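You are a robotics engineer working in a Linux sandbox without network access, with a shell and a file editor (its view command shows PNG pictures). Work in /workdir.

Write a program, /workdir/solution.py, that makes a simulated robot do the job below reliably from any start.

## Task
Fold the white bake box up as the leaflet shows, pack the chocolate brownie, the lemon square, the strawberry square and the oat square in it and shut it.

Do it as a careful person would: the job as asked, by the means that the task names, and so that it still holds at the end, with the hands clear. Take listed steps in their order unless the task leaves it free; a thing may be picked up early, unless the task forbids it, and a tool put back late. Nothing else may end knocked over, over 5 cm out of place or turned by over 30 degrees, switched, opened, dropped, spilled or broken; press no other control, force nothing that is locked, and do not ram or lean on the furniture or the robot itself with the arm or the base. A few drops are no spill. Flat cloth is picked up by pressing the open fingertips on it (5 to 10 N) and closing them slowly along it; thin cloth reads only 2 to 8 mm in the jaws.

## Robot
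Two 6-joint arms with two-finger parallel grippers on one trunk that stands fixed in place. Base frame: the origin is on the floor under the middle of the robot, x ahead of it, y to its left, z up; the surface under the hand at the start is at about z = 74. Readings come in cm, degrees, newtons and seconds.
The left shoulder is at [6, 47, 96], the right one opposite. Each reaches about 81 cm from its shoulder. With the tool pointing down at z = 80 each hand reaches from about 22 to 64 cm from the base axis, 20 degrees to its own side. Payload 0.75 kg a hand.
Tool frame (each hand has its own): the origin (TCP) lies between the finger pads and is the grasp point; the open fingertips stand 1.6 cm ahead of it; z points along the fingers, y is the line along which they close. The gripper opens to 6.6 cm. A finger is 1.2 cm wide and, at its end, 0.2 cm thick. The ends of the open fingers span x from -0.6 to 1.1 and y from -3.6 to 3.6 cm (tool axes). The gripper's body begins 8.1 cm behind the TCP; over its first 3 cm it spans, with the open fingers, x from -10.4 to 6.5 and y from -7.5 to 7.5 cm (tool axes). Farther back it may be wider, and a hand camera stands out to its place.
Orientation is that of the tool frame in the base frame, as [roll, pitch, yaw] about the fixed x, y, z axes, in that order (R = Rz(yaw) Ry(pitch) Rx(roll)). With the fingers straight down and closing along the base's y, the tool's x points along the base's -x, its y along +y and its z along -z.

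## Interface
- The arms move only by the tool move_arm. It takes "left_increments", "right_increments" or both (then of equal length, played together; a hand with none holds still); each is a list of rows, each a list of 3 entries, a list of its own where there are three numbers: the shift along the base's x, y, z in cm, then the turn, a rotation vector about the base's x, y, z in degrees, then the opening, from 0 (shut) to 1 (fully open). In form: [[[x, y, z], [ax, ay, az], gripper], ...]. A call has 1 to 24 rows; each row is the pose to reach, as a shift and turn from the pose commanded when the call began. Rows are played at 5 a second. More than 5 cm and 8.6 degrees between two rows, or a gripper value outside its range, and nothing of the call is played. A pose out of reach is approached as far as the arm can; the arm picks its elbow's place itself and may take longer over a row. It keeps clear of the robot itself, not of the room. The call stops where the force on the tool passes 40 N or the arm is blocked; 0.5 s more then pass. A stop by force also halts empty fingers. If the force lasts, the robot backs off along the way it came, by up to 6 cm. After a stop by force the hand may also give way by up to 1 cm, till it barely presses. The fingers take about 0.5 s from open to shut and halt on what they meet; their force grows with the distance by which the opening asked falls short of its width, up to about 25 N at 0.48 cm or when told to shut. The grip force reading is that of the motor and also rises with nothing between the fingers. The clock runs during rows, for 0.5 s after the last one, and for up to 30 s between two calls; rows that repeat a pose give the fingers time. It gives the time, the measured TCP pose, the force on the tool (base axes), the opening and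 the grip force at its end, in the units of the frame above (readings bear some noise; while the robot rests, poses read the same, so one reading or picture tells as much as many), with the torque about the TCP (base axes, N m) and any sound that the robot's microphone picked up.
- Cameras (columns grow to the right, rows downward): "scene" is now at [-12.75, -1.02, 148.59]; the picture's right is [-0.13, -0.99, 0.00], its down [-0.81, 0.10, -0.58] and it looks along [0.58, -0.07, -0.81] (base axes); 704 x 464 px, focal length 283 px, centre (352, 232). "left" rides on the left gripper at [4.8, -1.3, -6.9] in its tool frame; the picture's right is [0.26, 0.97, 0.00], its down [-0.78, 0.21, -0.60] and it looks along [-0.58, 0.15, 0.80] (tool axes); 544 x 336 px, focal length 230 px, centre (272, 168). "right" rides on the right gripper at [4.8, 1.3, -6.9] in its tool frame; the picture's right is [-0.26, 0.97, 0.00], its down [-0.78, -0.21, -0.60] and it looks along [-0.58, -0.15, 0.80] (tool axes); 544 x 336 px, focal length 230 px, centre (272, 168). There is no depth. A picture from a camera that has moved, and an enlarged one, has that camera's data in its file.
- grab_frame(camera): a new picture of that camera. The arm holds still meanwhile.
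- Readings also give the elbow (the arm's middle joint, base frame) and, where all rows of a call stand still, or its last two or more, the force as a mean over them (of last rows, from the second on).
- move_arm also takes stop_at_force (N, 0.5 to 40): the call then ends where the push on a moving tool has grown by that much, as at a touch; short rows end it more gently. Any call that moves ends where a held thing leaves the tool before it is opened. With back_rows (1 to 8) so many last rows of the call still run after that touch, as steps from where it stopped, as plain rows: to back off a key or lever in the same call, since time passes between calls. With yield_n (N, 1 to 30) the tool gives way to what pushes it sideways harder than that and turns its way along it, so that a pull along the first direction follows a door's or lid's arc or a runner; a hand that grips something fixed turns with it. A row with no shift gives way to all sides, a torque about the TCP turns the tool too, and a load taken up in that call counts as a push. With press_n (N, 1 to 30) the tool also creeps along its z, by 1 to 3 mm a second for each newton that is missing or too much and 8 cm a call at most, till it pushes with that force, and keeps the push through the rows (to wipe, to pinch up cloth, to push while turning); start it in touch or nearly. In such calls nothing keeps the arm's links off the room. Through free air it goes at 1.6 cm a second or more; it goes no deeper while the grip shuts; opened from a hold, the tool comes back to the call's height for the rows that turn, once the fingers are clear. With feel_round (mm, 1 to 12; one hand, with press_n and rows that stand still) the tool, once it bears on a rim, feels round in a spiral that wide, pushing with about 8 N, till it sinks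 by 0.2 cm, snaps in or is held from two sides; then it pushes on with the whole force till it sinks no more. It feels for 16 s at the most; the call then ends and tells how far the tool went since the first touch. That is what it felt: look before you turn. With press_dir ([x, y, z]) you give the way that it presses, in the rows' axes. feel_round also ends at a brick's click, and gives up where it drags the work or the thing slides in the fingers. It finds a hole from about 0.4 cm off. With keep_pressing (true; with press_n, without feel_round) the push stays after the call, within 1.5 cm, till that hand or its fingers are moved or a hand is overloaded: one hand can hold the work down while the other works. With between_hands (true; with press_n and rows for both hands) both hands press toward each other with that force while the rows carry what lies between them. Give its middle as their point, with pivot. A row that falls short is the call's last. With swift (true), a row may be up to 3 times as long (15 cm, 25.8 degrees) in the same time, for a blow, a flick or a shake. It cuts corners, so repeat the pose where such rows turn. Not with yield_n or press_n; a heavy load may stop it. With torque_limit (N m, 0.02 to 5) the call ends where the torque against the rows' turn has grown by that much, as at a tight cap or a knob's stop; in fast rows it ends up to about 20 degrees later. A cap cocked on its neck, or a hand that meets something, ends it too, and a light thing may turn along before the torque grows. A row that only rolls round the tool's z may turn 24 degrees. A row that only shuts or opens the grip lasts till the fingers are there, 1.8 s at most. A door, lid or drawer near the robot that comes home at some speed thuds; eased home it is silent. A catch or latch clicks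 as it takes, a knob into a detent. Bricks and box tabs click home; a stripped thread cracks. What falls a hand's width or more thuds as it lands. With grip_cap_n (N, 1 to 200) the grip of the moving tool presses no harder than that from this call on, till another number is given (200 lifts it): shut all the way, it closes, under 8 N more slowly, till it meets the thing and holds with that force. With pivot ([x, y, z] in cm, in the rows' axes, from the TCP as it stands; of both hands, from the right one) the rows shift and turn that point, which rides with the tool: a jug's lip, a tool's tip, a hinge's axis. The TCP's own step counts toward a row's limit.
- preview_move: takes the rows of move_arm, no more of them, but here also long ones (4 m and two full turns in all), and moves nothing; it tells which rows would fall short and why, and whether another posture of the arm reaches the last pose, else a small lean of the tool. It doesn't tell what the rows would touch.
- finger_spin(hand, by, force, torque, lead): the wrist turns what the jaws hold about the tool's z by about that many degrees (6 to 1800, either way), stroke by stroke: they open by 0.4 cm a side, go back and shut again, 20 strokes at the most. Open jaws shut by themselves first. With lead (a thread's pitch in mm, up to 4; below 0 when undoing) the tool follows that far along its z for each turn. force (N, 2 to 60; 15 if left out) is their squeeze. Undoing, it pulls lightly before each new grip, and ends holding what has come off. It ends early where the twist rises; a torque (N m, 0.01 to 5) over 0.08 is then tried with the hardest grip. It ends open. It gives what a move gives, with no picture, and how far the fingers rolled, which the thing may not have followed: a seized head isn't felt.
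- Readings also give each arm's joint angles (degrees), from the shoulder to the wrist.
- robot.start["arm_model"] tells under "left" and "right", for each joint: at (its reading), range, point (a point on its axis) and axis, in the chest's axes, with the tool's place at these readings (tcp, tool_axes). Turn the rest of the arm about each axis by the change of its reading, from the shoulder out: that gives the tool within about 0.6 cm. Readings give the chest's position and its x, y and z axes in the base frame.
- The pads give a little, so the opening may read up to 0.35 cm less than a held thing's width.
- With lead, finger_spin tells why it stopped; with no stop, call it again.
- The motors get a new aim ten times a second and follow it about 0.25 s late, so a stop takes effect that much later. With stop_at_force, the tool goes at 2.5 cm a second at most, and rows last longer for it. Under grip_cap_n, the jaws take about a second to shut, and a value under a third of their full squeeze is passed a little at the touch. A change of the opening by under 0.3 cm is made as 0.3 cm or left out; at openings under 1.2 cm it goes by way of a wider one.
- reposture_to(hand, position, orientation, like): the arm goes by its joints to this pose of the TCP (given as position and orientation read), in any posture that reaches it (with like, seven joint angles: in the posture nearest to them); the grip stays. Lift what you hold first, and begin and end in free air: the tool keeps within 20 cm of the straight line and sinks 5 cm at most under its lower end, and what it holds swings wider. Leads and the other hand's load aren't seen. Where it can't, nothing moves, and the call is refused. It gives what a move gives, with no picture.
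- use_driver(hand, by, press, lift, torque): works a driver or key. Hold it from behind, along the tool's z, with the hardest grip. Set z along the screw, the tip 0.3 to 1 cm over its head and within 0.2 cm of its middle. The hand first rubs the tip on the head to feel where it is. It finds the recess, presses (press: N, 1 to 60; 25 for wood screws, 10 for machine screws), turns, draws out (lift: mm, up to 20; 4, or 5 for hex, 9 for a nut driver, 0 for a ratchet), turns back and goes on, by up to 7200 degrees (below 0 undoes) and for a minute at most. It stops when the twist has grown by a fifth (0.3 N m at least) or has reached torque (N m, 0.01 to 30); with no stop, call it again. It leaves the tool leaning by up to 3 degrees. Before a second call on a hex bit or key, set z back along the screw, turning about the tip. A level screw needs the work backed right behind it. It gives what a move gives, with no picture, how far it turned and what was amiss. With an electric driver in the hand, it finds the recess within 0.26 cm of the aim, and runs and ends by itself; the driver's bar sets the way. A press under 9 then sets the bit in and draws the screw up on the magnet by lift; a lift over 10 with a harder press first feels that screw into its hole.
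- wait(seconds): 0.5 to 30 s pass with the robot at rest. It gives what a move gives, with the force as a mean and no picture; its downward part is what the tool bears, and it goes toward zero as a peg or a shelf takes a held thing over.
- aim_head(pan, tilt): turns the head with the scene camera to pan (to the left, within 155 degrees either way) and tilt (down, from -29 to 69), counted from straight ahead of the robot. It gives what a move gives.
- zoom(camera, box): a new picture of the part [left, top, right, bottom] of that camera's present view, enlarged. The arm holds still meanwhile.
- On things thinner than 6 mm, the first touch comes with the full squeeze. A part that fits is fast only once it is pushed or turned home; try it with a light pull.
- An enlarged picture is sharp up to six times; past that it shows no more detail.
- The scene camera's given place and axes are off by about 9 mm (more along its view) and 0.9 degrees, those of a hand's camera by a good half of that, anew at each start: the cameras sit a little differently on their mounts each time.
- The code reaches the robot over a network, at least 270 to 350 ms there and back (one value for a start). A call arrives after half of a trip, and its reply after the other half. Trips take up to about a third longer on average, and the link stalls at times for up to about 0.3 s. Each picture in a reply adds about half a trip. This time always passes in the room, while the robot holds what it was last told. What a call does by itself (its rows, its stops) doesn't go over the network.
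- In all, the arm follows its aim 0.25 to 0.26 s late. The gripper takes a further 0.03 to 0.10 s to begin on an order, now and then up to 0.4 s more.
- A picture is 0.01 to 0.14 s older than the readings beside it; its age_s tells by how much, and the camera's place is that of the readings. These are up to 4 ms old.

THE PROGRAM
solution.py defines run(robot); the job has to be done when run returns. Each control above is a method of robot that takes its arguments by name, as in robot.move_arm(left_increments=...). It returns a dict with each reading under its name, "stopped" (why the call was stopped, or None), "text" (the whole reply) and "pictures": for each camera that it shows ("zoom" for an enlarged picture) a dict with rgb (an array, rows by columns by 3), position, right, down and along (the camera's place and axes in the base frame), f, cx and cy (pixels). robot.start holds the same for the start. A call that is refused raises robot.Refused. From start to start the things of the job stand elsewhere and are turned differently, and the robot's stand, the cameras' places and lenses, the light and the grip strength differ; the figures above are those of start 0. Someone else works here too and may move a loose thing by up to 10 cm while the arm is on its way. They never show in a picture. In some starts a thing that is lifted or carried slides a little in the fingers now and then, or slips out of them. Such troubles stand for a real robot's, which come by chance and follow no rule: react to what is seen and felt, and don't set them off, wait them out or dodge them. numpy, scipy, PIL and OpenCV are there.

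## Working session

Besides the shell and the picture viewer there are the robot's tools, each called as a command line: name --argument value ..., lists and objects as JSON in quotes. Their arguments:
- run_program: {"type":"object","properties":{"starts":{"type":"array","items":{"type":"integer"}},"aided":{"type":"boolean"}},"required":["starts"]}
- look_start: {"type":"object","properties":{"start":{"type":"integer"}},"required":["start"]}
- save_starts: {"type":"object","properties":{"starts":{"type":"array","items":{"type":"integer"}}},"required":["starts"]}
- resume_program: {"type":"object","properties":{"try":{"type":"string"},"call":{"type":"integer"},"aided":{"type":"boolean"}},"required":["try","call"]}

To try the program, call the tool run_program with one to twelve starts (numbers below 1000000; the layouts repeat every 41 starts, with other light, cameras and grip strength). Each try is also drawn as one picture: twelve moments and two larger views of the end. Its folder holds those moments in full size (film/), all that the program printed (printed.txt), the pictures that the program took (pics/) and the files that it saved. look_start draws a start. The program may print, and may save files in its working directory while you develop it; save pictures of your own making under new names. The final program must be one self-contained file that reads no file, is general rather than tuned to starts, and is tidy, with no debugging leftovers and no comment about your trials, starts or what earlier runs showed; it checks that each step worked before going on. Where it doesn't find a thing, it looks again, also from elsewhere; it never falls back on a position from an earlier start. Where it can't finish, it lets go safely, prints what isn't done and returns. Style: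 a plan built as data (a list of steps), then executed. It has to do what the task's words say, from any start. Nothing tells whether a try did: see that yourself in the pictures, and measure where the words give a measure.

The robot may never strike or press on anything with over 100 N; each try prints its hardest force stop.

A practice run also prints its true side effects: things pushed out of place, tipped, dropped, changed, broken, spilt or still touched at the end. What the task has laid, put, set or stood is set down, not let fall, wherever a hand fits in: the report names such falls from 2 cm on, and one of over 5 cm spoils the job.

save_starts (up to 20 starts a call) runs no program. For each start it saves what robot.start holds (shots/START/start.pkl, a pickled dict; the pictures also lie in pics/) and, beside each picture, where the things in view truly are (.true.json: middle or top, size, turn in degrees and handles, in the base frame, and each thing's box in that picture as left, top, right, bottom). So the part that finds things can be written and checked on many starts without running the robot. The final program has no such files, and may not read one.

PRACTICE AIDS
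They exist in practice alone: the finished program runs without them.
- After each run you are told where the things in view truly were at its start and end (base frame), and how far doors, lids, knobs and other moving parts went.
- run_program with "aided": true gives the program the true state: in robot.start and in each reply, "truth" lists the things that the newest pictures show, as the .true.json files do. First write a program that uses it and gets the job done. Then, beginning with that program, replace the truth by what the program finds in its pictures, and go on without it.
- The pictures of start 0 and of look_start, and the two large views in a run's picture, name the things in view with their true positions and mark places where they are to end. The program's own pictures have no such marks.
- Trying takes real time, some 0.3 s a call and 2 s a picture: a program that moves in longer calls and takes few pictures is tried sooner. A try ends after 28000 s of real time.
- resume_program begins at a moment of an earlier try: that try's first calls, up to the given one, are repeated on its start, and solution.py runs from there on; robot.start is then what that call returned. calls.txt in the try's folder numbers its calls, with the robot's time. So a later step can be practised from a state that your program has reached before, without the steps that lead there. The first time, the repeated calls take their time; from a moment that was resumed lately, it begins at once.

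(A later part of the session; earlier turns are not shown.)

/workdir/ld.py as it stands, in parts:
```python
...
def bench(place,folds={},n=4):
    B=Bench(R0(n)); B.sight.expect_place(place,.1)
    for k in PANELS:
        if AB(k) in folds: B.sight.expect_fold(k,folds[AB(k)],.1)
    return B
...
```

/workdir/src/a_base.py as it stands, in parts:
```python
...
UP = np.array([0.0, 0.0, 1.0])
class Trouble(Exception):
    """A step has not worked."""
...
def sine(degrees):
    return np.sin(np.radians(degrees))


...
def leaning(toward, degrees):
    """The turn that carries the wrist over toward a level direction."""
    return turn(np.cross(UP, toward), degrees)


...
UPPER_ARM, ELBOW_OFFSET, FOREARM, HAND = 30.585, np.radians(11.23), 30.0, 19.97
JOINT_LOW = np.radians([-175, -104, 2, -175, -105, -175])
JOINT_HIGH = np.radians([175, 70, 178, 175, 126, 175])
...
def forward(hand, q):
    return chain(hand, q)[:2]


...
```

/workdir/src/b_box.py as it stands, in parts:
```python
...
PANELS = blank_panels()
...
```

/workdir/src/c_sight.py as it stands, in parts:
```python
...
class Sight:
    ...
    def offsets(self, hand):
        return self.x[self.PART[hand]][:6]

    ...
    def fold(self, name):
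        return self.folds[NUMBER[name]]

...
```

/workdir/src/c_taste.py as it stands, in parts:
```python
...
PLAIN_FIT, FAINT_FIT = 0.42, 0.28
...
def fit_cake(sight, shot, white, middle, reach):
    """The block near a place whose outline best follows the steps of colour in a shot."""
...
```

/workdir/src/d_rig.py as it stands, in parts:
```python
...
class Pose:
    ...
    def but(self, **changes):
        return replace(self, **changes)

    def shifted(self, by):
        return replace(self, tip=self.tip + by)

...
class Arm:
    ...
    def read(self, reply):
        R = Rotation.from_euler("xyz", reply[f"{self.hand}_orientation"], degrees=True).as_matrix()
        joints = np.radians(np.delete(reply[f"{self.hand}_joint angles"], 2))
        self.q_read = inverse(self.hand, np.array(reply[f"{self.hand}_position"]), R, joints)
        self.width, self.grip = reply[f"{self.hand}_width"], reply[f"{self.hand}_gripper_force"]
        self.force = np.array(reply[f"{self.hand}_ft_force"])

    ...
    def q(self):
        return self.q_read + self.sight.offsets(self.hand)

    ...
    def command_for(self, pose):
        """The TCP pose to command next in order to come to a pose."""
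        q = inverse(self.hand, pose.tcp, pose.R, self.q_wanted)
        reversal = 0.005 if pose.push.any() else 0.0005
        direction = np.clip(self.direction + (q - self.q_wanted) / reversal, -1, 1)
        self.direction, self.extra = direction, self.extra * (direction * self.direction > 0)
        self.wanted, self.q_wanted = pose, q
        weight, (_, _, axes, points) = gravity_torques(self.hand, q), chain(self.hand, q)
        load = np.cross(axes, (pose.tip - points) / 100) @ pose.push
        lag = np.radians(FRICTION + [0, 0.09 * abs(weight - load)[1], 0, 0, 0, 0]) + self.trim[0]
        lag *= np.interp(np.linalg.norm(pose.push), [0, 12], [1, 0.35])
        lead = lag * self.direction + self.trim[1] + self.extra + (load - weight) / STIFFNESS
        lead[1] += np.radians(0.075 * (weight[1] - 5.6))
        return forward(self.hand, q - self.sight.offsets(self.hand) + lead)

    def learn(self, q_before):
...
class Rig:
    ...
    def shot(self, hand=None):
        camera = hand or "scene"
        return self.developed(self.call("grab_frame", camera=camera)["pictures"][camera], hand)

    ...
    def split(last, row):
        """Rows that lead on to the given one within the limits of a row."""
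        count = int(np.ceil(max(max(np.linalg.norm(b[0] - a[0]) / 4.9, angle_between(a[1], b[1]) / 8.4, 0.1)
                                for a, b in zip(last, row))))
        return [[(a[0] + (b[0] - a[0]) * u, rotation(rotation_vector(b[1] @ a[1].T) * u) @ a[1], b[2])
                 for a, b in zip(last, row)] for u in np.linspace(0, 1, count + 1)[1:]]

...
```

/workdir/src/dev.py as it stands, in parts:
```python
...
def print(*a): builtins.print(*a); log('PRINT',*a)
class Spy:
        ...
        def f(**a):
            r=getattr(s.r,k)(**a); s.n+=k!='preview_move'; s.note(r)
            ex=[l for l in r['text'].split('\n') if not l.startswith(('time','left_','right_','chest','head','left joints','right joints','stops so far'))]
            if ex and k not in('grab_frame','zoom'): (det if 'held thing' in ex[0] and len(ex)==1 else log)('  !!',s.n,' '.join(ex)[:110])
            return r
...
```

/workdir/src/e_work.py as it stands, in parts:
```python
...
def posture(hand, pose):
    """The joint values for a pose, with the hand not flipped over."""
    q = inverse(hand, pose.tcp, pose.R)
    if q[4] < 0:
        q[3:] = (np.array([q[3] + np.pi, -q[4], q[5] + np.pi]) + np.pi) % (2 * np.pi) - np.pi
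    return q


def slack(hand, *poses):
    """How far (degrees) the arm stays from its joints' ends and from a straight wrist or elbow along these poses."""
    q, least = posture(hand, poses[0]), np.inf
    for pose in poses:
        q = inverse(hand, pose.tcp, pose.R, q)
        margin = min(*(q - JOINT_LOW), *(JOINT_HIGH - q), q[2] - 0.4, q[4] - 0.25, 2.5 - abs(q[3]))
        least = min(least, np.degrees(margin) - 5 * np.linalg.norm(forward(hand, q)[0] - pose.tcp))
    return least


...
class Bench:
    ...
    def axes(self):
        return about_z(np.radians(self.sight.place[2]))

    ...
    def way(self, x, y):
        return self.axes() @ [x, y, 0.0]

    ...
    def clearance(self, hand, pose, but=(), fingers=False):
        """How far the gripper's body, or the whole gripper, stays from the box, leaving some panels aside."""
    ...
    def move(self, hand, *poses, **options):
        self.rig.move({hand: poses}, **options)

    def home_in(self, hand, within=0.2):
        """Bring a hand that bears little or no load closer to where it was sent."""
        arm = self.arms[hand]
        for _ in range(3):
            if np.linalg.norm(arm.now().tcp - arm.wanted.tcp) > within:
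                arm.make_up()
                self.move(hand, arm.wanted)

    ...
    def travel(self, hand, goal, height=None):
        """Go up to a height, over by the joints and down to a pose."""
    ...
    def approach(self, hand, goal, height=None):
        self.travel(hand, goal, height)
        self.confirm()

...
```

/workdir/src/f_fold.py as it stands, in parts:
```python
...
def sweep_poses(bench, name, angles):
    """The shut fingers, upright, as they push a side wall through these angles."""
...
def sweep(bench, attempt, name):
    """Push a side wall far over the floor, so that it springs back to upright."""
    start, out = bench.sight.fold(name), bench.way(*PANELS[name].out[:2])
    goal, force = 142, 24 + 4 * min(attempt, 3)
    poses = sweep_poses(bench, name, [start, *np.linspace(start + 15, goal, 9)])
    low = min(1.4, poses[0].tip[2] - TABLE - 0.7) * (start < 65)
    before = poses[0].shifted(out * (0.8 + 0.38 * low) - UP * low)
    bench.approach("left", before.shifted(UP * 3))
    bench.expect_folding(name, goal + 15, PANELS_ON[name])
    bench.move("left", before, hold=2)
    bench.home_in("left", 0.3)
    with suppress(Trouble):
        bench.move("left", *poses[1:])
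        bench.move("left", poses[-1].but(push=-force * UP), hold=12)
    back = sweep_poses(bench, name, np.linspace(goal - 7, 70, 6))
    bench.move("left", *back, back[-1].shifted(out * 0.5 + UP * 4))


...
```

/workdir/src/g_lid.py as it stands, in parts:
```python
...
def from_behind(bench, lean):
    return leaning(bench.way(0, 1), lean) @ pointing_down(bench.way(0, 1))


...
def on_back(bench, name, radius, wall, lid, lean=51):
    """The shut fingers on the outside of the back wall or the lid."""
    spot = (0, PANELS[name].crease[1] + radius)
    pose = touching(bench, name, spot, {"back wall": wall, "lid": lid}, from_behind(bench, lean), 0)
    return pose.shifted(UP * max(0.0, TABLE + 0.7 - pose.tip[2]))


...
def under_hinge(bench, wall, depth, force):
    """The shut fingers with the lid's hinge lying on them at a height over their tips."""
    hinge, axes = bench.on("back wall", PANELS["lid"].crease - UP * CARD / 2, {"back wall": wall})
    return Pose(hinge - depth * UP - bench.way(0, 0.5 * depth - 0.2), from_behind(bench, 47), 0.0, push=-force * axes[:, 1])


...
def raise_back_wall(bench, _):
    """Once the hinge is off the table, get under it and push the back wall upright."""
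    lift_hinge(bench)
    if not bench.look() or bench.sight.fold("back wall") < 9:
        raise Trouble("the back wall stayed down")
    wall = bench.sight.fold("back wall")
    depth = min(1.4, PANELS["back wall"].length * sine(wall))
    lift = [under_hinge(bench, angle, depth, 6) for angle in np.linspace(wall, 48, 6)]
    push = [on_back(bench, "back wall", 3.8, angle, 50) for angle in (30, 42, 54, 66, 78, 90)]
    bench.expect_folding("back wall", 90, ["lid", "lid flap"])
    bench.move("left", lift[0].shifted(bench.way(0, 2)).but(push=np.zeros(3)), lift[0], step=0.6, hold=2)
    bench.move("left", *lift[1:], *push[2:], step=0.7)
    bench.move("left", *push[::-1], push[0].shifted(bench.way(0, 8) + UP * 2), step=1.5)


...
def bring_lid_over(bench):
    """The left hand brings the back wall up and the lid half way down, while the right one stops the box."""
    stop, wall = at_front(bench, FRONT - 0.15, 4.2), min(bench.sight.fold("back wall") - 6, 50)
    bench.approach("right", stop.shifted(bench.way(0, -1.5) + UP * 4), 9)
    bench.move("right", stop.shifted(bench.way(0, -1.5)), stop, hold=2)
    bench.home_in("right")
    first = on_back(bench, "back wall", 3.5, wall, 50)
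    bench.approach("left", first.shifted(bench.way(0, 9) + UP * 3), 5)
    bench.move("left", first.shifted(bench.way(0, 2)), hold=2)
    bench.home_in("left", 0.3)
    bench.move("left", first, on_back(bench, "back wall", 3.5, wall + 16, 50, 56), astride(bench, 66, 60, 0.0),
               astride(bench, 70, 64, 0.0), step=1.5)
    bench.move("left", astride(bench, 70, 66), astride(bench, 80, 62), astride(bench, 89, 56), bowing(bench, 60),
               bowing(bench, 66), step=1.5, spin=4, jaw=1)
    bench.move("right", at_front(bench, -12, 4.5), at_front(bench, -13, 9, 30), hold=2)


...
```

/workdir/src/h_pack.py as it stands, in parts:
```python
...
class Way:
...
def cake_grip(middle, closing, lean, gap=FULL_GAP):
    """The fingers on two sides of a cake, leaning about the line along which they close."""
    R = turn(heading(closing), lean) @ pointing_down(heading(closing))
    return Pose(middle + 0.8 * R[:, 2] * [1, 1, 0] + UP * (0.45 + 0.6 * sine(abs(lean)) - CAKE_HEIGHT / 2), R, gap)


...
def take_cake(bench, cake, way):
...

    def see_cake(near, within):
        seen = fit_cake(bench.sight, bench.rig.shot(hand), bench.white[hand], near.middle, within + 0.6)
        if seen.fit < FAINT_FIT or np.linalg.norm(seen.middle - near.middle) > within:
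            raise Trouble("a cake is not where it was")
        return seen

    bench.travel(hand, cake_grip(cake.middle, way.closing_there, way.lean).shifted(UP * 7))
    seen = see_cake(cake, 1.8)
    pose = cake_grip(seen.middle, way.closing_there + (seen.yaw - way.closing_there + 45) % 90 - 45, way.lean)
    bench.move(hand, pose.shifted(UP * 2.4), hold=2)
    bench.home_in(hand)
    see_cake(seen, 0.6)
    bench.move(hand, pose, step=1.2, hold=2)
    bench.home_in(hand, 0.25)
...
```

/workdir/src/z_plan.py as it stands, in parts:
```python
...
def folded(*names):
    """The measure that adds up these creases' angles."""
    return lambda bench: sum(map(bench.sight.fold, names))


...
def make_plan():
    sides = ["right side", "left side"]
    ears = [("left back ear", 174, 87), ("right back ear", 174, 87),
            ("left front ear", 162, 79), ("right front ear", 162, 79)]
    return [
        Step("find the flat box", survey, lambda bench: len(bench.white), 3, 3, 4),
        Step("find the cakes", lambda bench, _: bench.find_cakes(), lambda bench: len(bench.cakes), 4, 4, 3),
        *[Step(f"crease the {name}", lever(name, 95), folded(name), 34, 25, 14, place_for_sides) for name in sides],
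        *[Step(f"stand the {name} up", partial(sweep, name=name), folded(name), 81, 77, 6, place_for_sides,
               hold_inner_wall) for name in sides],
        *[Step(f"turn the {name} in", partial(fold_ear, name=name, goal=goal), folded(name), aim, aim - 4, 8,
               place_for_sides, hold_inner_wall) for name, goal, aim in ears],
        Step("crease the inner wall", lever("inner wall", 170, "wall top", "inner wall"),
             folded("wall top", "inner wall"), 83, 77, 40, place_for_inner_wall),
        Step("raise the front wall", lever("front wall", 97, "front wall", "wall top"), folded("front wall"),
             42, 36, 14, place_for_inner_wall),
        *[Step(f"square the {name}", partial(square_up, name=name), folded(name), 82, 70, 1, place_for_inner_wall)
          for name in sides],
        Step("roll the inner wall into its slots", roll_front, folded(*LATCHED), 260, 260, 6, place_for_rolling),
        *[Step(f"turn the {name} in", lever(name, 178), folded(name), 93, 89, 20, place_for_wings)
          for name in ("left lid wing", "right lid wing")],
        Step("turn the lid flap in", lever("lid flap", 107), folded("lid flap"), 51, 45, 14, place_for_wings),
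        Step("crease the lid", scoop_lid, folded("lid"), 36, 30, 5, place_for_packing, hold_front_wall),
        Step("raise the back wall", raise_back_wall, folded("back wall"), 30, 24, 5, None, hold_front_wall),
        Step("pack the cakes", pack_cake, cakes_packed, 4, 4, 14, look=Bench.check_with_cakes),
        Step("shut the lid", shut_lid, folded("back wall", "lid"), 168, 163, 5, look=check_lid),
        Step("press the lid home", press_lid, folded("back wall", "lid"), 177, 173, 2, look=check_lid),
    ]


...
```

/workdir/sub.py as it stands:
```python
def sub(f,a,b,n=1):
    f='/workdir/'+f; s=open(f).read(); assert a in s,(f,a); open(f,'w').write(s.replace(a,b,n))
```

```bash
cd /workdir; cat > e.py <<'E'
from sub import sub
sub('src/g_lid.py','bench.way(0, 0.5 * depth - 0.2), from_behind(bench, 47), 0.0, push=-force * axes[:, 1])','bench.way(0, 0.55 * depth - 0.2), from_behind(bench, 50), 0.0, push=-force * axes[:, 1])')
sub('src/g_lid.py','depth = min(1.4, PANELS["back wall"].length * sine(wall))','depth = min(1.4, PANELS["back wall"].length * sine(wall) - 0.6)')
sub('src/g_lid.py','''    bench.move("left", lift[0].shifted(bench.way(0, 2)).but(push=np.zeros(3)), lift[0], step=0.6, hold=2)
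''','''    bench.move("left", under_hinge(bench, wall, depth, 0).shifted(bench.way(0, 1.2)), step=0.8, hold=2)
    bench.home_in("left", 0.15)
    bench.move("left", lift[0], step=0.5, hold=2)
''')
sub('src/g_lid.py','bench.sight.fold("back wall") < 9:','bench.sight.fold("back wall") < 11:')
sub('src/g_lid.py','folded("back wall"), 30, 24, 5','folded("back wall"), 30, 24, 8') if False else None
sub('src/z_plan.py','folded("back wall"), 30, 24, 5','folded("back wall"), 30, 24, 8')
sub('src/g_lid.py','''    bench.approach("right", stop.shifted(bench.way(0, -1.5) + UP * 4), 9)
    bench.move("right", stop.shifted(bench.way(0, -1.5)), stop, hold=2)
    bench.home_in("right")
    first = on_back(bench, "back wall", 3.5, wall, 50)
    bench.approach("left", first.shifted(bench.way(0, 9) + UP * 3), 5)
''','''    first = on_back(bench, "back wall", 3.5, wall, 50)
    bench.approach("left", first.shifted(bench.way(0, 9) + UP * 3), 5)
    bench.approach("right", stop.shifted(bench.way(0, -1.5) + UP * 4), 9)
    bench.move("right", stop.shifted(bench.way(0, -1.5)), stop, hold=2)
    bench.home_in("right")
''')
sub('src/f_fold.py','''    before = poses[0].shifted(out * (0.8 + 0.38 * low) - UP * low)
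''','''    before = poses[0].shifted(out * (0.9 + 0.5 * low) - UP * low).but(R=leaning(-out, 9) @ poses[0].R)
''')
sub('src/a_base.py','JOINT_LOW = np.radians([-175, -104, 2, -175, -105, -175])','JOINT_LOW = np.radians([-175, -104, 24, -175, -105, -175])    # the elbow is kept from straightening')
sub('src/e_work.py','''    """How far (degrees) the arm stays from its joints' ends and from a straight wrist or elbow along these poses."""''','''    """How far (degrees) the arm stays from its joints' ends and from a straight wrist along these poses."""''')
sub('src/e_work.py','q[2] - 0.4, q[4] - 0.25','q[4] - 0.25')
sub('src/d_rig.py','''        return forward(self.hand, q - self.sight.offsets(self.hand) + lead)
''','''        return forward(self.hand, np.clip(q - self.sight.offsets(self.hand) + lead, JOINT_LOW + 0.04, JOINT_HIGH - 0.04))
''')
sub('src/h_pack.py','''    def see_cake(near, within):
        seen = fit_cake(bench.sight, bench.rig.shot(hand), bench.white[hand], near.middle, within + 0.6)
        if seen.fit < FAINT_FIT or np.linalg.norm(seen.middle - near.middle) > within:
            raise Trouble("a cake is not where it was")
        return seen

    bench.travel(hand, cake_grip(cake.middle, way.closing_there, way.lean).shifted(UP * 7))
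    seen = see_cake(cake, 1.8)
    pose = cake_grip(seen.middle, way.closing_there + (seen.yaw - way.closing_there + 45) % 90 - 45, way.lean)
    bench.move(hand, pose.shifted(UP * 2.4), hold=2)
    bench.home_in(hand)
    see_cake(seen, 0.6)
''','''    def see_cake():
        seen = fit_cake(bench.sight, bench.rig.shot(hand), bench.white[hand], cake.middle, 2.4)
        if seen.fit < FAINT_FIT or np.linalg.norm(seen.middle - cake.middle) > 1.8:
            raise Trouble("a cake is not where it was")
        return seen

    bench.travel(hand, cake_grip(cake.middle, way.closing_there, way.lean).shifted(UP * 7))
    seen = see_cake()
    for _ in range(3):
        pose = cake_grip(seen.middle, way.closing_there + (seen.yaw - way.closing_there + 45) % 90 - 45, way.lean)
        bench.move(hand, pose.shifted(UP * 2.4), hold=2)
        bench.home_in(hand)
        aimed, seen = seen, see_cake()
        if np.linalg.norm(seen.middle - aimed.middle) < 0.5:
            break
    else:
        raise Trouble("a cake is not seen clearly")
''')
E
python3 e.py; ./mk.sh; cat > t27.py <<'E'
exec(open('/workdir/ld.py').read())
for hand,p,l in(('right',(66,-15.5,76.2),41),('right',(63.6,-20,76.2),31),('right',(66,-15.5,76.2),31)):
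    print([np.degrees(posture(hand,cake_grip(np.array(p),c,s*l).shifted(UP*dz))[2]).round() for c,s in((105,1),(105,-1)) for dz in(0,7)])
for a in(35,39,60):
  B=bench((38.4,25,0),{'ls':a}); out=B.way(-1,0); p=sweep_poses(B,'left side',[a,a+15]); low=min(1.4,p[0].tip[2]-74-.7)*(a<65)
  old=p[0].shifted(out*(.8+.38*low)-UP*low); new=p[0].shifted(out*(.9+.5*low)-UP*low).but(R=leaning(-out,9)@p[0].R)
  for q in(old,new,p[1]): print(a,q.tip, min([q.tcp+q.R@[0,y,-8.1] for y in(-7.5,7.5)],key=lambda v:v[0]), round(B.clearance('left',q,fingers=True),2),round(slack('left',q)))
E
python3 t27.py; (python3 mock.py 12 | tail -1) & python3 mock.py 17 | tail -1; wait
```

```text
[np.float64(12.0), np.float64(12.0), np.float64(61.0), np.float64(62.0)]
[np.float64(12.0), np.float64(12.0), np.float64(68.0), np.float64(67.0)]
[np.float64(12.0), np.float64(12.0), np.float64(47.0), np.float64(46.0)]
35 [24.34 25.   74.7 ] [16.84 25.25 84.4 ] 0.68 13
35 [24.11 25.   74.7 ] [18.22 25.25 85.45] 0.44 22
35 [26.4  25.   76.77] [18.9  25.25 86.47] -0.13 19
39 [24.44 25.   74.7 ] [16.94 25.25 84.4 ] 0.69 13
39 [24.17 25.   74.7 ] [18.28 25.25 85.46] 0.43 22
39 [26.66 25.   76.97] [19.16 25.25 86.67] -0.14 19
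60 [25.75 25.   75.85] [18.25 25.25 85.55] 0.73 16
60 [25.48 25.   75.85] [19.59 25.25 86.6 ] 0.46 25
60 [28.23 25.   77.73] [20.73 25.25 87.43] -0.12 22
12 38,25,0 35,14,10 40,15,0 35,4,0 | cR20:0.41 cR20:0.41 cR20:0.41 cR20:0.41 cR20:0.41 cR20:0.41 cR20:0.41 cR20:0.41 cR20:0.41 cR20:0.41 cR20:0.41 cR20:0.41 cR20:0.41 cR20:0.41 | 
17 38,25,0 35,14,10 40,15,0 31,4,0 | cR12:0.73 cR12:0.73 cR12:0.73 cR12:0.73 cR12:0.73 cR12:0.73 cR12:0.73 cR12:0.73 cR12:0.73 cR12:0.73 cR12:0.73 cR12:0.73 cR12:0.73 cR12:0.73 | 
```

```bash
cd /workdir; python3 - <<'E'
import glob,cv2,numpy as np
ims=[]
for s in (1,14,16,6,7,9,10,15,19):
    P=sorted(glob.glob(f'/workdir/runs/100_start{s}/pics/*_zoom.png'),key=lambda f:int(f.split('/')[-1].split('_')[0]))
    im=cv2.resize(cv2.imread(P[-1]),(352,232),interpolation=cv2.INTER_AREA); cv2.putText(im,str(s),(5,20),0,.7,(0,255,255),2); ims.append(im)
cv2.imwrite('/tmp/m.png',np.vstack([np.hstack(ims[i:i+3]) for i in(0,3,6)]))
E
for s in 1 14 16 6 7 9 10 15 19; do echo -n "$s: "; grep -o "\b\(lid\|bw\|llw\|rlw\|lf\)=-\?[0-9]*" <(grep -v "^#" runs/100_start$s/detail.txt) | awk -F= '{a[$1]=$2} END{for(k in a) printf "%s=%s ",k,a[k]; print ""}'; done
```

```text
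1: llw=95 lf=87 rlw=95 lid=93 bw=87 
14: llw=98 lf=87 rlw=94 lid=93 bw=88 
16: llw=94 lf=89 lid=90 rlw=94 bw=87 
6: llw=97 lf=89 rlw=95 lid=90 bw=87 
7: llw=96 lf=89 lid=90 rlw=94 bw=87 
9: llw=96 lf=88 rlw=94 lid=91 bw=88 
10: llw=95 lf=87 lid=93 rlw=95 bw=88 
15: llw=94 lf=89 lid=90 rlw=94 bw=88 
19: llw=95 lf=90 lid=90 rlw=94 bw=88 
```

View /tmp/m.png

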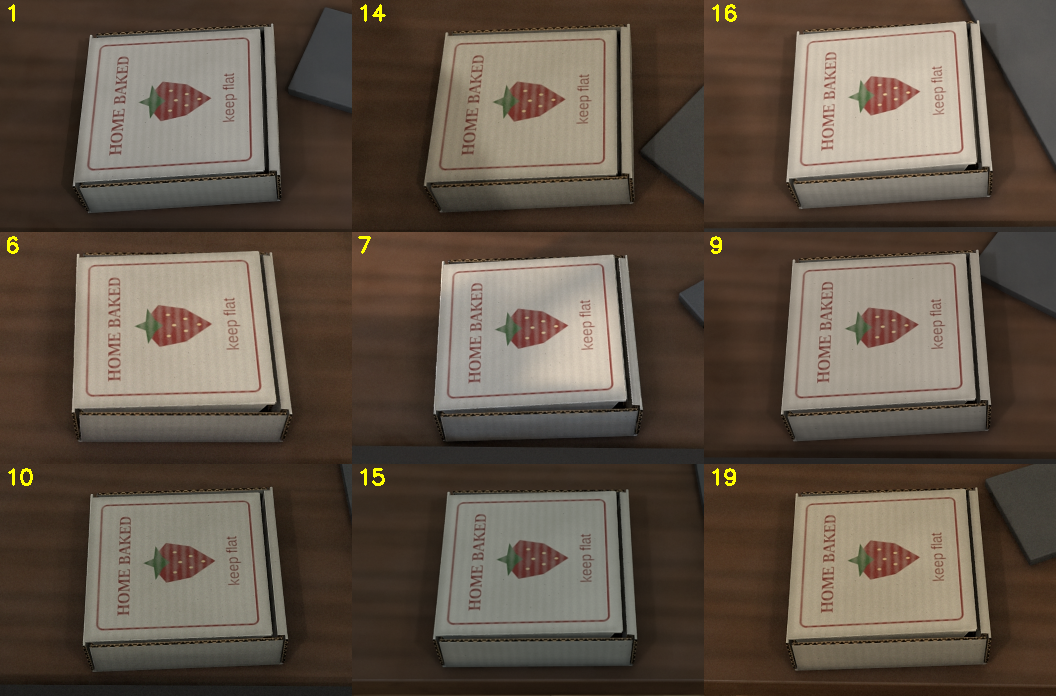

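```bash
cd /workdir; wc -l src/*.py; cat src/z_plan.py; cat src/g_lid.py
```

```text
   179 src/a_base.py
   116 src/b_box.py
   338 src/c_sight.py
   140 src/c_taste.py
   216 src/d_rig.py
    92 src/dev.py
   422 src/e_work.py
   381 src/f_fold.py
   213 src/g_lid.py
   196 src/h_pack.py
    88 src/z_plan.py
  2381 total


# --------------------------------------------------------------------------
# The plan
# --------------------------------------------------------------------------

@dataclass
class Step:
    """An action is repeated until what is then seen reaches the aim; after the last try, the least will do."""
    name: str
    act: Callable           # takes the bench and the number of the try
    measure: Callable
    aim: float
    least: float
    tries: int
    place: Callable = None  # where the box is to stand
    hold: Callable = None   # how the right hand holds it down
    look: Callable = Bench.check


def folded(*names):
    """The measure that adds up these creases' angles."""
    return lambda bench: sum(map(bench.sight.fold, names))


def lever(name, goal, crease=None, panel=None):
    return partial(stroke, crease=crease or name, panel=panel or name, goal=goal, gives=name)


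def make_plan():
    sides = ["right side", "left side"]
    ears = [("left back ear", 174, 87), ("right back ear", 174, 87),
            ("left front ear", 162, 79), ("right front ear", 162, 79)]
    return [
        Step("find the flat box", survey, lambda bench: len(bench.white), 3, 3, 4),
        Step("find the cakes", lambda bench, _: bench.find_cakes(), lambda bench: len(bench.cakes), 4, 4, 3),
        *[Step(f"crease the {name}", lever(name, 95), folded(name), 34, 25, 14, place_for_sides) for name in sides],
        *[Step(f"stand the {name} up", partial(sweep, name=name), folded(name), 81, 77, 6, place_for_sides,
               hold_inner_wall) for name in sides],
        *[Step(f"turn the {name} in", partial(fold_ear, name=name, goal=goal), folded(name), aim, aim - 4, 8,
               place_for_sides, hold_inner_wall) for name, goal, aim in ears],
        Step("crease the inner wall", lever("inner wall", 170, "wall top", "inner wall"),
             folded("wall top", "inner wall"), 83, 77, 40, place_for_inner_wall),
        Step("raise the front wall", lever("front wall", 97, "front wall", "wall top"), folded("front wall"),
             42, 36, 14, place_for_inner_wall),
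        *[Step(f"square the {name}", partial(square_up, name=name), folded(name), 82, 70, 1, place_for_inner_wall)
          for name in sides],
        Step("roll the inner wall into its slots", roll_front, folded(*LATCHED), 260, 260, 6, place_for_rolling),
        *[Step(f"turn the {name} in", lever(name, 178), folded(name), 93, 89, 20, place_for_wings)
          for name in ("left lid wing", "right lid wing")],
        Step("turn the lid flap in", lever("lid flap", 107), folded("lid flap"), 51, 45, 14, place_for_wings),
        Step("crease the lid", scoop_lid, folded("lid"), 36, 30, 5, place_for_packing, hold_front_wall),
        Step("raise the back wall", raise_back_wall, folded("back wall"), 30, 24, 8, None, hold_front_wall),
        Step("pack the cakes", pack_cake, cakes_packed, 4, 4, 14, look=Bench.check_with_cakes),
        Step("shut the lid", shut_lid, folded("back wall", "lid"), 168, 163, 5, look=check_lid),
        Step("press the lid home", press_lid, folded("back wall", "lid"), 177, 173, 2, look=check_lid),
    ]


def perform(bench, step):
    before = -np.inf
    for attempt in range(step.tries):
        if step.measure(bench) >= step.aim:
            return
        stuck, before = step.measure(bench) < before + 1, step.measure(bench)
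        try:
            if step.place:
                bring(bench, step.place(bench), closely=stuck)
            bench.hold_with(step.hold)
            step.act(bench, attempt)
        except Trouble as trouble:
            print(f"{step.name}: {trouble}")
            bench.back_off()
        step.look(bench)
    if step.measure(bench) < step.least:
        raise Trouble("its tries are used up")


def run(robot):
    bench, steps = Bench(robot), make_plan()
    for k, step in enumerate(steps):
        try:
            perform(bench, step)
        except Trouble as trouble:
            print(f"Stopped at '{step.name}': {trouble}. Not done: {'; '.join(rest.name for rest in steps[k:])}.")
            bench.back_off()
            return
    print("The box is folded, packed and shut.")


# --------------------------------------------------------------------------
# The back wall and the lid
# --------------------------------------------------------------------------

TUCKED_IN = [{"back wall": 87.5, "lid": lid, "lid flap": 178 - lid} for lid in (93, 87, 82, 77)]
FLAP_OUTSIDE = {"back wall": 86, "lid": 76, "lid flap": 48}
SPRUNG_OPEN = {"back wall": 42, "lid": 50, "lid flap": 50}
# The lid's slope that the right fingers allow, their height and opening, and the angle that the left hand bows to.
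TUCKING = [(152, 7.1, 6.6, 72), (152, 7.1, 4.0, 76), (156, 7.1, 1.5, 79), (160, 7.0, 4.0, 82), (163, 6.8, 6.6, 85),
           (166, 6.6, 4.0, 87), (169, 6.4, 1.5, 89)]


def from_behind(bench, lean):
    return leaning(bench.way(0, 1), lean) @ pointing_down(bench.way(0, 1))


def on_flap(bench, lid, depth):
    """The shut fingers at the foot of the flap, that much deeper than touching it."""
    flap = bench.sight.fold("lid flap")
    beyond = (0.7 * cosine(flap) + CARD / 2) / sine(flap) + 0.15 - depth
    tip = bench.on("lid", PANELS["lid flap"].crease + [0, beyond, 0.7], {"back wall": 0, "lid": lid})[0]
    return Pose(tip, from_behind(bench, 51), 0.0)


def on_back(bench, name, radius, wall, lid, lean=51):
    """The shut fingers on the outside of the back wall or the lid."""
    spot = (0, PANELS[name].crease[1] + radius)
    pose = touching(bench, name, spot, {"back wall": wall, "lid": lid}, from_behind(bench, lean), 0)
    return pose.shifted(UP * max(0.0, TABLE + 0.7 - pose.tip[2]))


def on_hinge(bench, wall, force):
    """The shut fingers in the corner under the lid's hinge, pushing along the back wall."""
    tip, axes = bench.on("back wall", PANELS["lid"].crease + [0, 0.3, 0.4], {"back wall": wall})
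    return Pose(tip, from_behind(bench, 51), 0.0, push=-force * axes[:, 1])


def under_hinge(bench, wall, depth, force):
    """The shut fingers with the lid's hinge lying on them at a height over their tips."""
    hinge, axes = bench.on("back wall", PANELS["lid"].crease - UP * CARD / 2, {"back wall": wall})
    return Pose(hinge - depth * UP - bench.way(0, 0.55 * depth - 0.2), from_behind(bench, 50), 0.0, push=-force * axes[:, 1])


def on_front(bench):
    """The right hand's fingertips on top of the front wall."""
    return Pose(bench.at(0, FRONT + 0.8, 5.6), leaning(bench.way(0, -1), 40) @ pointing_down(bench.way(1, 0)))


def hold_front_wall(bench):
    bench.hold_down("right", on_front(bench), 15)


def scoop_lid(bench, _):
    """Lift the lid by its flap until it is past upright, and let it back gently."""
    start = max(0.0, bench.sight.fold("lid"))
    before = on_flap(bench, start, -3.2)
    bench.approach("left", before.shifted(UP * 5))
    bench.expect_folding("lid", 100, ["back wall", "lid flap"])
    bench.move("left", before, hold=2)
    bench.home_in("left", 0.3)
    arc = [on_flap(bench, lid, 0.65) for lid in (*np.linspace(start, 100, 11), *range(90, 39, -10))]
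    bench.move("left", *arc, on_flap(bench, 36, -2.5), step=1.5)


def lift_hinge(bench):
    """Slide down the lid to its hinge and lift that off the table."""
    wall, lid = max(0.0, bench.sight.fold("back wall")), bench.sight.fold("lid")
    under = [on_back(bench, "lid", 13, wall, angle, 70).above(TABLE + 5.6) for angle in np.linspace(lid - 19, 80 - wall, 5)]
    down = [on_back(bench, "lid", radius, wall, slope - wall, lean)
            for radius, slope, lean in ((8, 80, 60), (4, 78, 52), (1.6, 76, 51))]
    bench.approach("left", under[0].shifted(bench.way(0, 5)), 8)
    bench.expect_folding("back wall", 45, ["lid"])
    bench.move("left", *under, *down, on_hinge(bench, wall, 0).shifted(bench.way(0, 0.8)), step=1.5, hold=2)
    bench.home_in("left")
    lift = [on_hinge(bench, angle, 9) for angle in np.linspace(wall, 42, 7)]
    bench.move("left", on_hinge(bench, wall, 9), hold=3)
    bench.move("left", *lift, lift[-1], lift[-2], lift[-3], on_hinge(bench, 14, 4), step=0.5)
    bench.move("left", under_hinge(bench, 14, 0.6, 0).shifted(bench.way(0, 3)), step=1)
    bench.sight.expect_fold("lid", 55, 8)


def raise_back_wall(bench, _):
    """Once the hinge is off the table, get under it and push the back wall upright."""
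    lift_hinge(bench)
    if not bench.look() or bench.sight.fold("back wall") < 11:
        raise Trouble("the back wall stayed down")
    wall = bench.sight.fold("back wall")
    depth = min(1.4, PANELS["back wall"].length * sine(wall) - 0.6)
    lift = [under_hinge(bench, angle, depth, 6) for angle in np.linspace(wall, 48, 6)]
    push = [on_back(bench, "back wall", 3.8, angle, 50) for angle in (30, 42, 54, 66, 78, 90)]
    bench.expect_folding("back wall", 90, ["lid", "lid flap"])
    bench.move("left", under_hinge(bench, wall, depth, 0).shifted(bench.way(0, 1.2)), step=0.8, hold=2)
    bench.home_in("left", 0.15)
    bench.move("left", lift[0], step=0.5, hold=2)
    bench.move("left", *lift[1:], *push[2:], step=0.7)
    bench.move("left", *push[::-1], push[0].shifted(bench.way(0, 8) + UP * 2), step=1.5)


def at_front(bench, y, z, lean=38):
    """The right hand's open fingers side by side, their foremost corners at a place over or before the box."""
    R = leaning(bench.way(0, -1), lean) @ pointing_down(bench.way(1, 0))
    return Pose(bench.at(0, y - 0.6 * cosine(lean), z - 0.6 * sine(lean)), R)


def flap_edge(bench, slope, flap):
    """The y and z of the flap's edge, given the lid's slope and the flap's angle."""
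    panel, folds = PANELS["lid flap"], {"back wall": 88, "lid": slope - 88, "lid flap": flap}
    return bench.within(bench.on("lid flap", panel.crease + panel.out * panel.length - UP * CARD / 2, folds)[0])[1:]


def against_edge(bench, slope, flap):
    """The right fingers with their steep sides against the flap's edge."""
    y, z = flap_edge(bench, slope, flap)
    return at_front(bench, y + 0.2, max(z - 1.3, 6.4), 22)


def along_flap(bench, slope, height):
    """The right fingers with these sides flat on the flap, which they bend well in."""
    y, z = flap_edge(bench, slope, 126)
    return at_front(bench, y - 0.3 + (z - height) * np.tan(np.radians(slope - 144)), height, slope - 130)


def astride(bench, wall, lean, gap=FULL_GAP):
    """The left hand with its lower fingertip on the back wall."""
    tip = bench.on("back wall", PANELS["back wall"].crease + [0, 3.5, -CARD / 2], {"back wall": wall})[0]
    return Pose(tip, from_behind(bench, lean), gap, 1, push=0.11 * max(0, wall - 40) * bench.way(0, -1))


def bowing(bench, lid):
    """The same, bowed so far that the upper fingertip holds the lid at an angle."""
    return astride(bench, 89, 90 - lid + np.degrees(np.arcsin(1.75 * sine(lid) / FULL_GAP)))


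def shutting_ease(bench):
    return min(bench.ease("left", on_flap(bench, 0, -3.2), on_flap(bench, 100, 0), on_hinge(bench, 0, 0),
                          astride(bench, 70, 66), bowing(bench, 72), bowing(bench, 98)),
               bench.ease("right", on_front(bench), along_flap(bench, 152, 7), at_front(bench, -14, 7)))


def bring_lid_over(bench):
    """The left hand brings the back wall up and the lid half way down, while the right one stops the box."""
    stop, wall = at_front(bench, FRONT - 0.15, 4.2), min(bench.sight.fold("back wall") - 6, 50)
    first = on_back(bench, "back wall", 3.5, wall, 50)
    bench.approach("left", first.shifted(bench.way(0, 9) + UP * 3), 5)
    bench.approach("right", stop.shifted(bench.way(0, -1.5) + UP * 4), 9)
    bench.move("right", stop.shifted(bench.way(0, -1.5)), stop, hold=2)
    bench.home_in("right")
    bench.move("left", first.shifted(bench.way(0, 2)), hold=2)
    bench.home_in("left", 0.3)
    bench.move("left", first, on_back(bench, "back wall", 3.5, wall + 16, 50, 56), astride(bench, 66, 60, 0.0),
               astride(bench, 70, 64, 0.0), step=1.5)
    bench.move("left", astride(bench, 70, 66), astride(bench, 80, 62), astride(bench, 89, 56), bowing(bench, 60),
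               bowing(bench, 66), step=1.5, spin=4, jaw=1)
    bench.move("right", at_front(bench, -12, 4.5), at_front(bench, -13, 9, 30), hold=2)


def shut_lid(bench, _):
    """The right hand bends the flap in over the front wall, and gives way as the left one bows the lid down.

    The flap clings to the fingers. It slides down only while it lies flat on them and the moving jaws rub it.
    """
    sight, push = bench.sight, 5 * bench.way(0, 1)
    bring_lid_over(bench)
    bows = {lid: bowing(bench, lid) for lid in range(70, 96)}
    sight.expect_place(sight.place + bench.way(0, -0.4), 0.3)
    for name, angle, spread in (("back wall", 89, 2), ("lid", 65, 4), ("lid flap", sight.fold("lid flap"), 4)):
        sight.expect_fold(name, angle, spread)
    bench.look()
    slope = sight.fold("back wall") + sight.fold("lid")
    arc = [against_edge(bench, slope, flap) for flap in np.linspace(sight.fold("lid flap"), 105, 5)]
    bench.move("right", arc[0].shifted(bench.way(0, -1.3)), hold=2)
    bench.home_in("right")
    bench.move("right", *[pose.but(push=push) for pose in arc], step=0.8)
    for slope, height, gap, lid in TUCKING:
        tucking = along_flap(bench, slope, height).but(gap=gap, push=push)
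        bench.rig.move({"left": [bows[lid]], "right": [tucking]}, spin=2, step=0.5, jaw=0.5)
    bench.move("right", *[at_front(bench, y, z).but(gap=gap) for y, z in ((-8.4, 6.7), (-14, 7))], step=1)
    bench.move("left", bows[92], bows[95], spin=2, hold=2)
    off = bows[95].but(push=np.zeros(3))
    bench.move("left", off.shifted(bench.way(0, 0.6) + UP * 0.6), off.shifted(bench.way(0, 2) + UP * 3), step=0.5)


def press_lid(bench, _):
    """Press a lid whose flap is in, but that stands ajar, with a fingertip."""
    spot = bench.on("lid", PANELS["lid flap"].crease + [0, -2, -CARD / 2])[0]
    pose = Pose(spot, leaning(bench.way(0, 1), 15) @ pointing_down(bench.way(1, 0)), 0.0)
    bench.approach("left", pose.shifted(UP * 3))
    bench.move("left", pose.but(tip=bench.at(0, -5.7, 5.3), push=-6 * UP), step=0.6, hold=3)
    bench.move("left", pose.shifted(UP * 3), step=0.6)


def covered(bench, shot):
    """Whether a shot shows little but white card where the cakes would show."""
    R, p = bench.sight.camera(shot)
    points = np.array([[bench.at(x, y, 2.3) for x in np.arange(-5.5, 5.6, 0.25)] for y in np.arange(-6, 4, 0.25)])
    return coloured(tint(sample(shot.rgb, shot.pixels((points - p) @ R)), bench.white[None])).mean() < 0.35


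def check_lid(bench):
    """See whether the lid has sprung open again, or else how far down it lies."""
    bench.clear_view()
    sight, shot = bench.sight, bench.box_shot()

    def fit(folds):
        with bench.supposing(sight.place, folds):
            return np.nansum(sight.evidence(shot, sight.rough_fit(shot, sight.x)) - 0.4)

    folds, spread = (max(*TUCKED_IN, FLAP_OUTSIDE, key=fit), 0.5) if covered(bench, shot) else (SPRUNG_OPEN, 8)
    for name, angle in folds.items():
        sight.expect_fold(name, angle, spread)
    bench.check()
```

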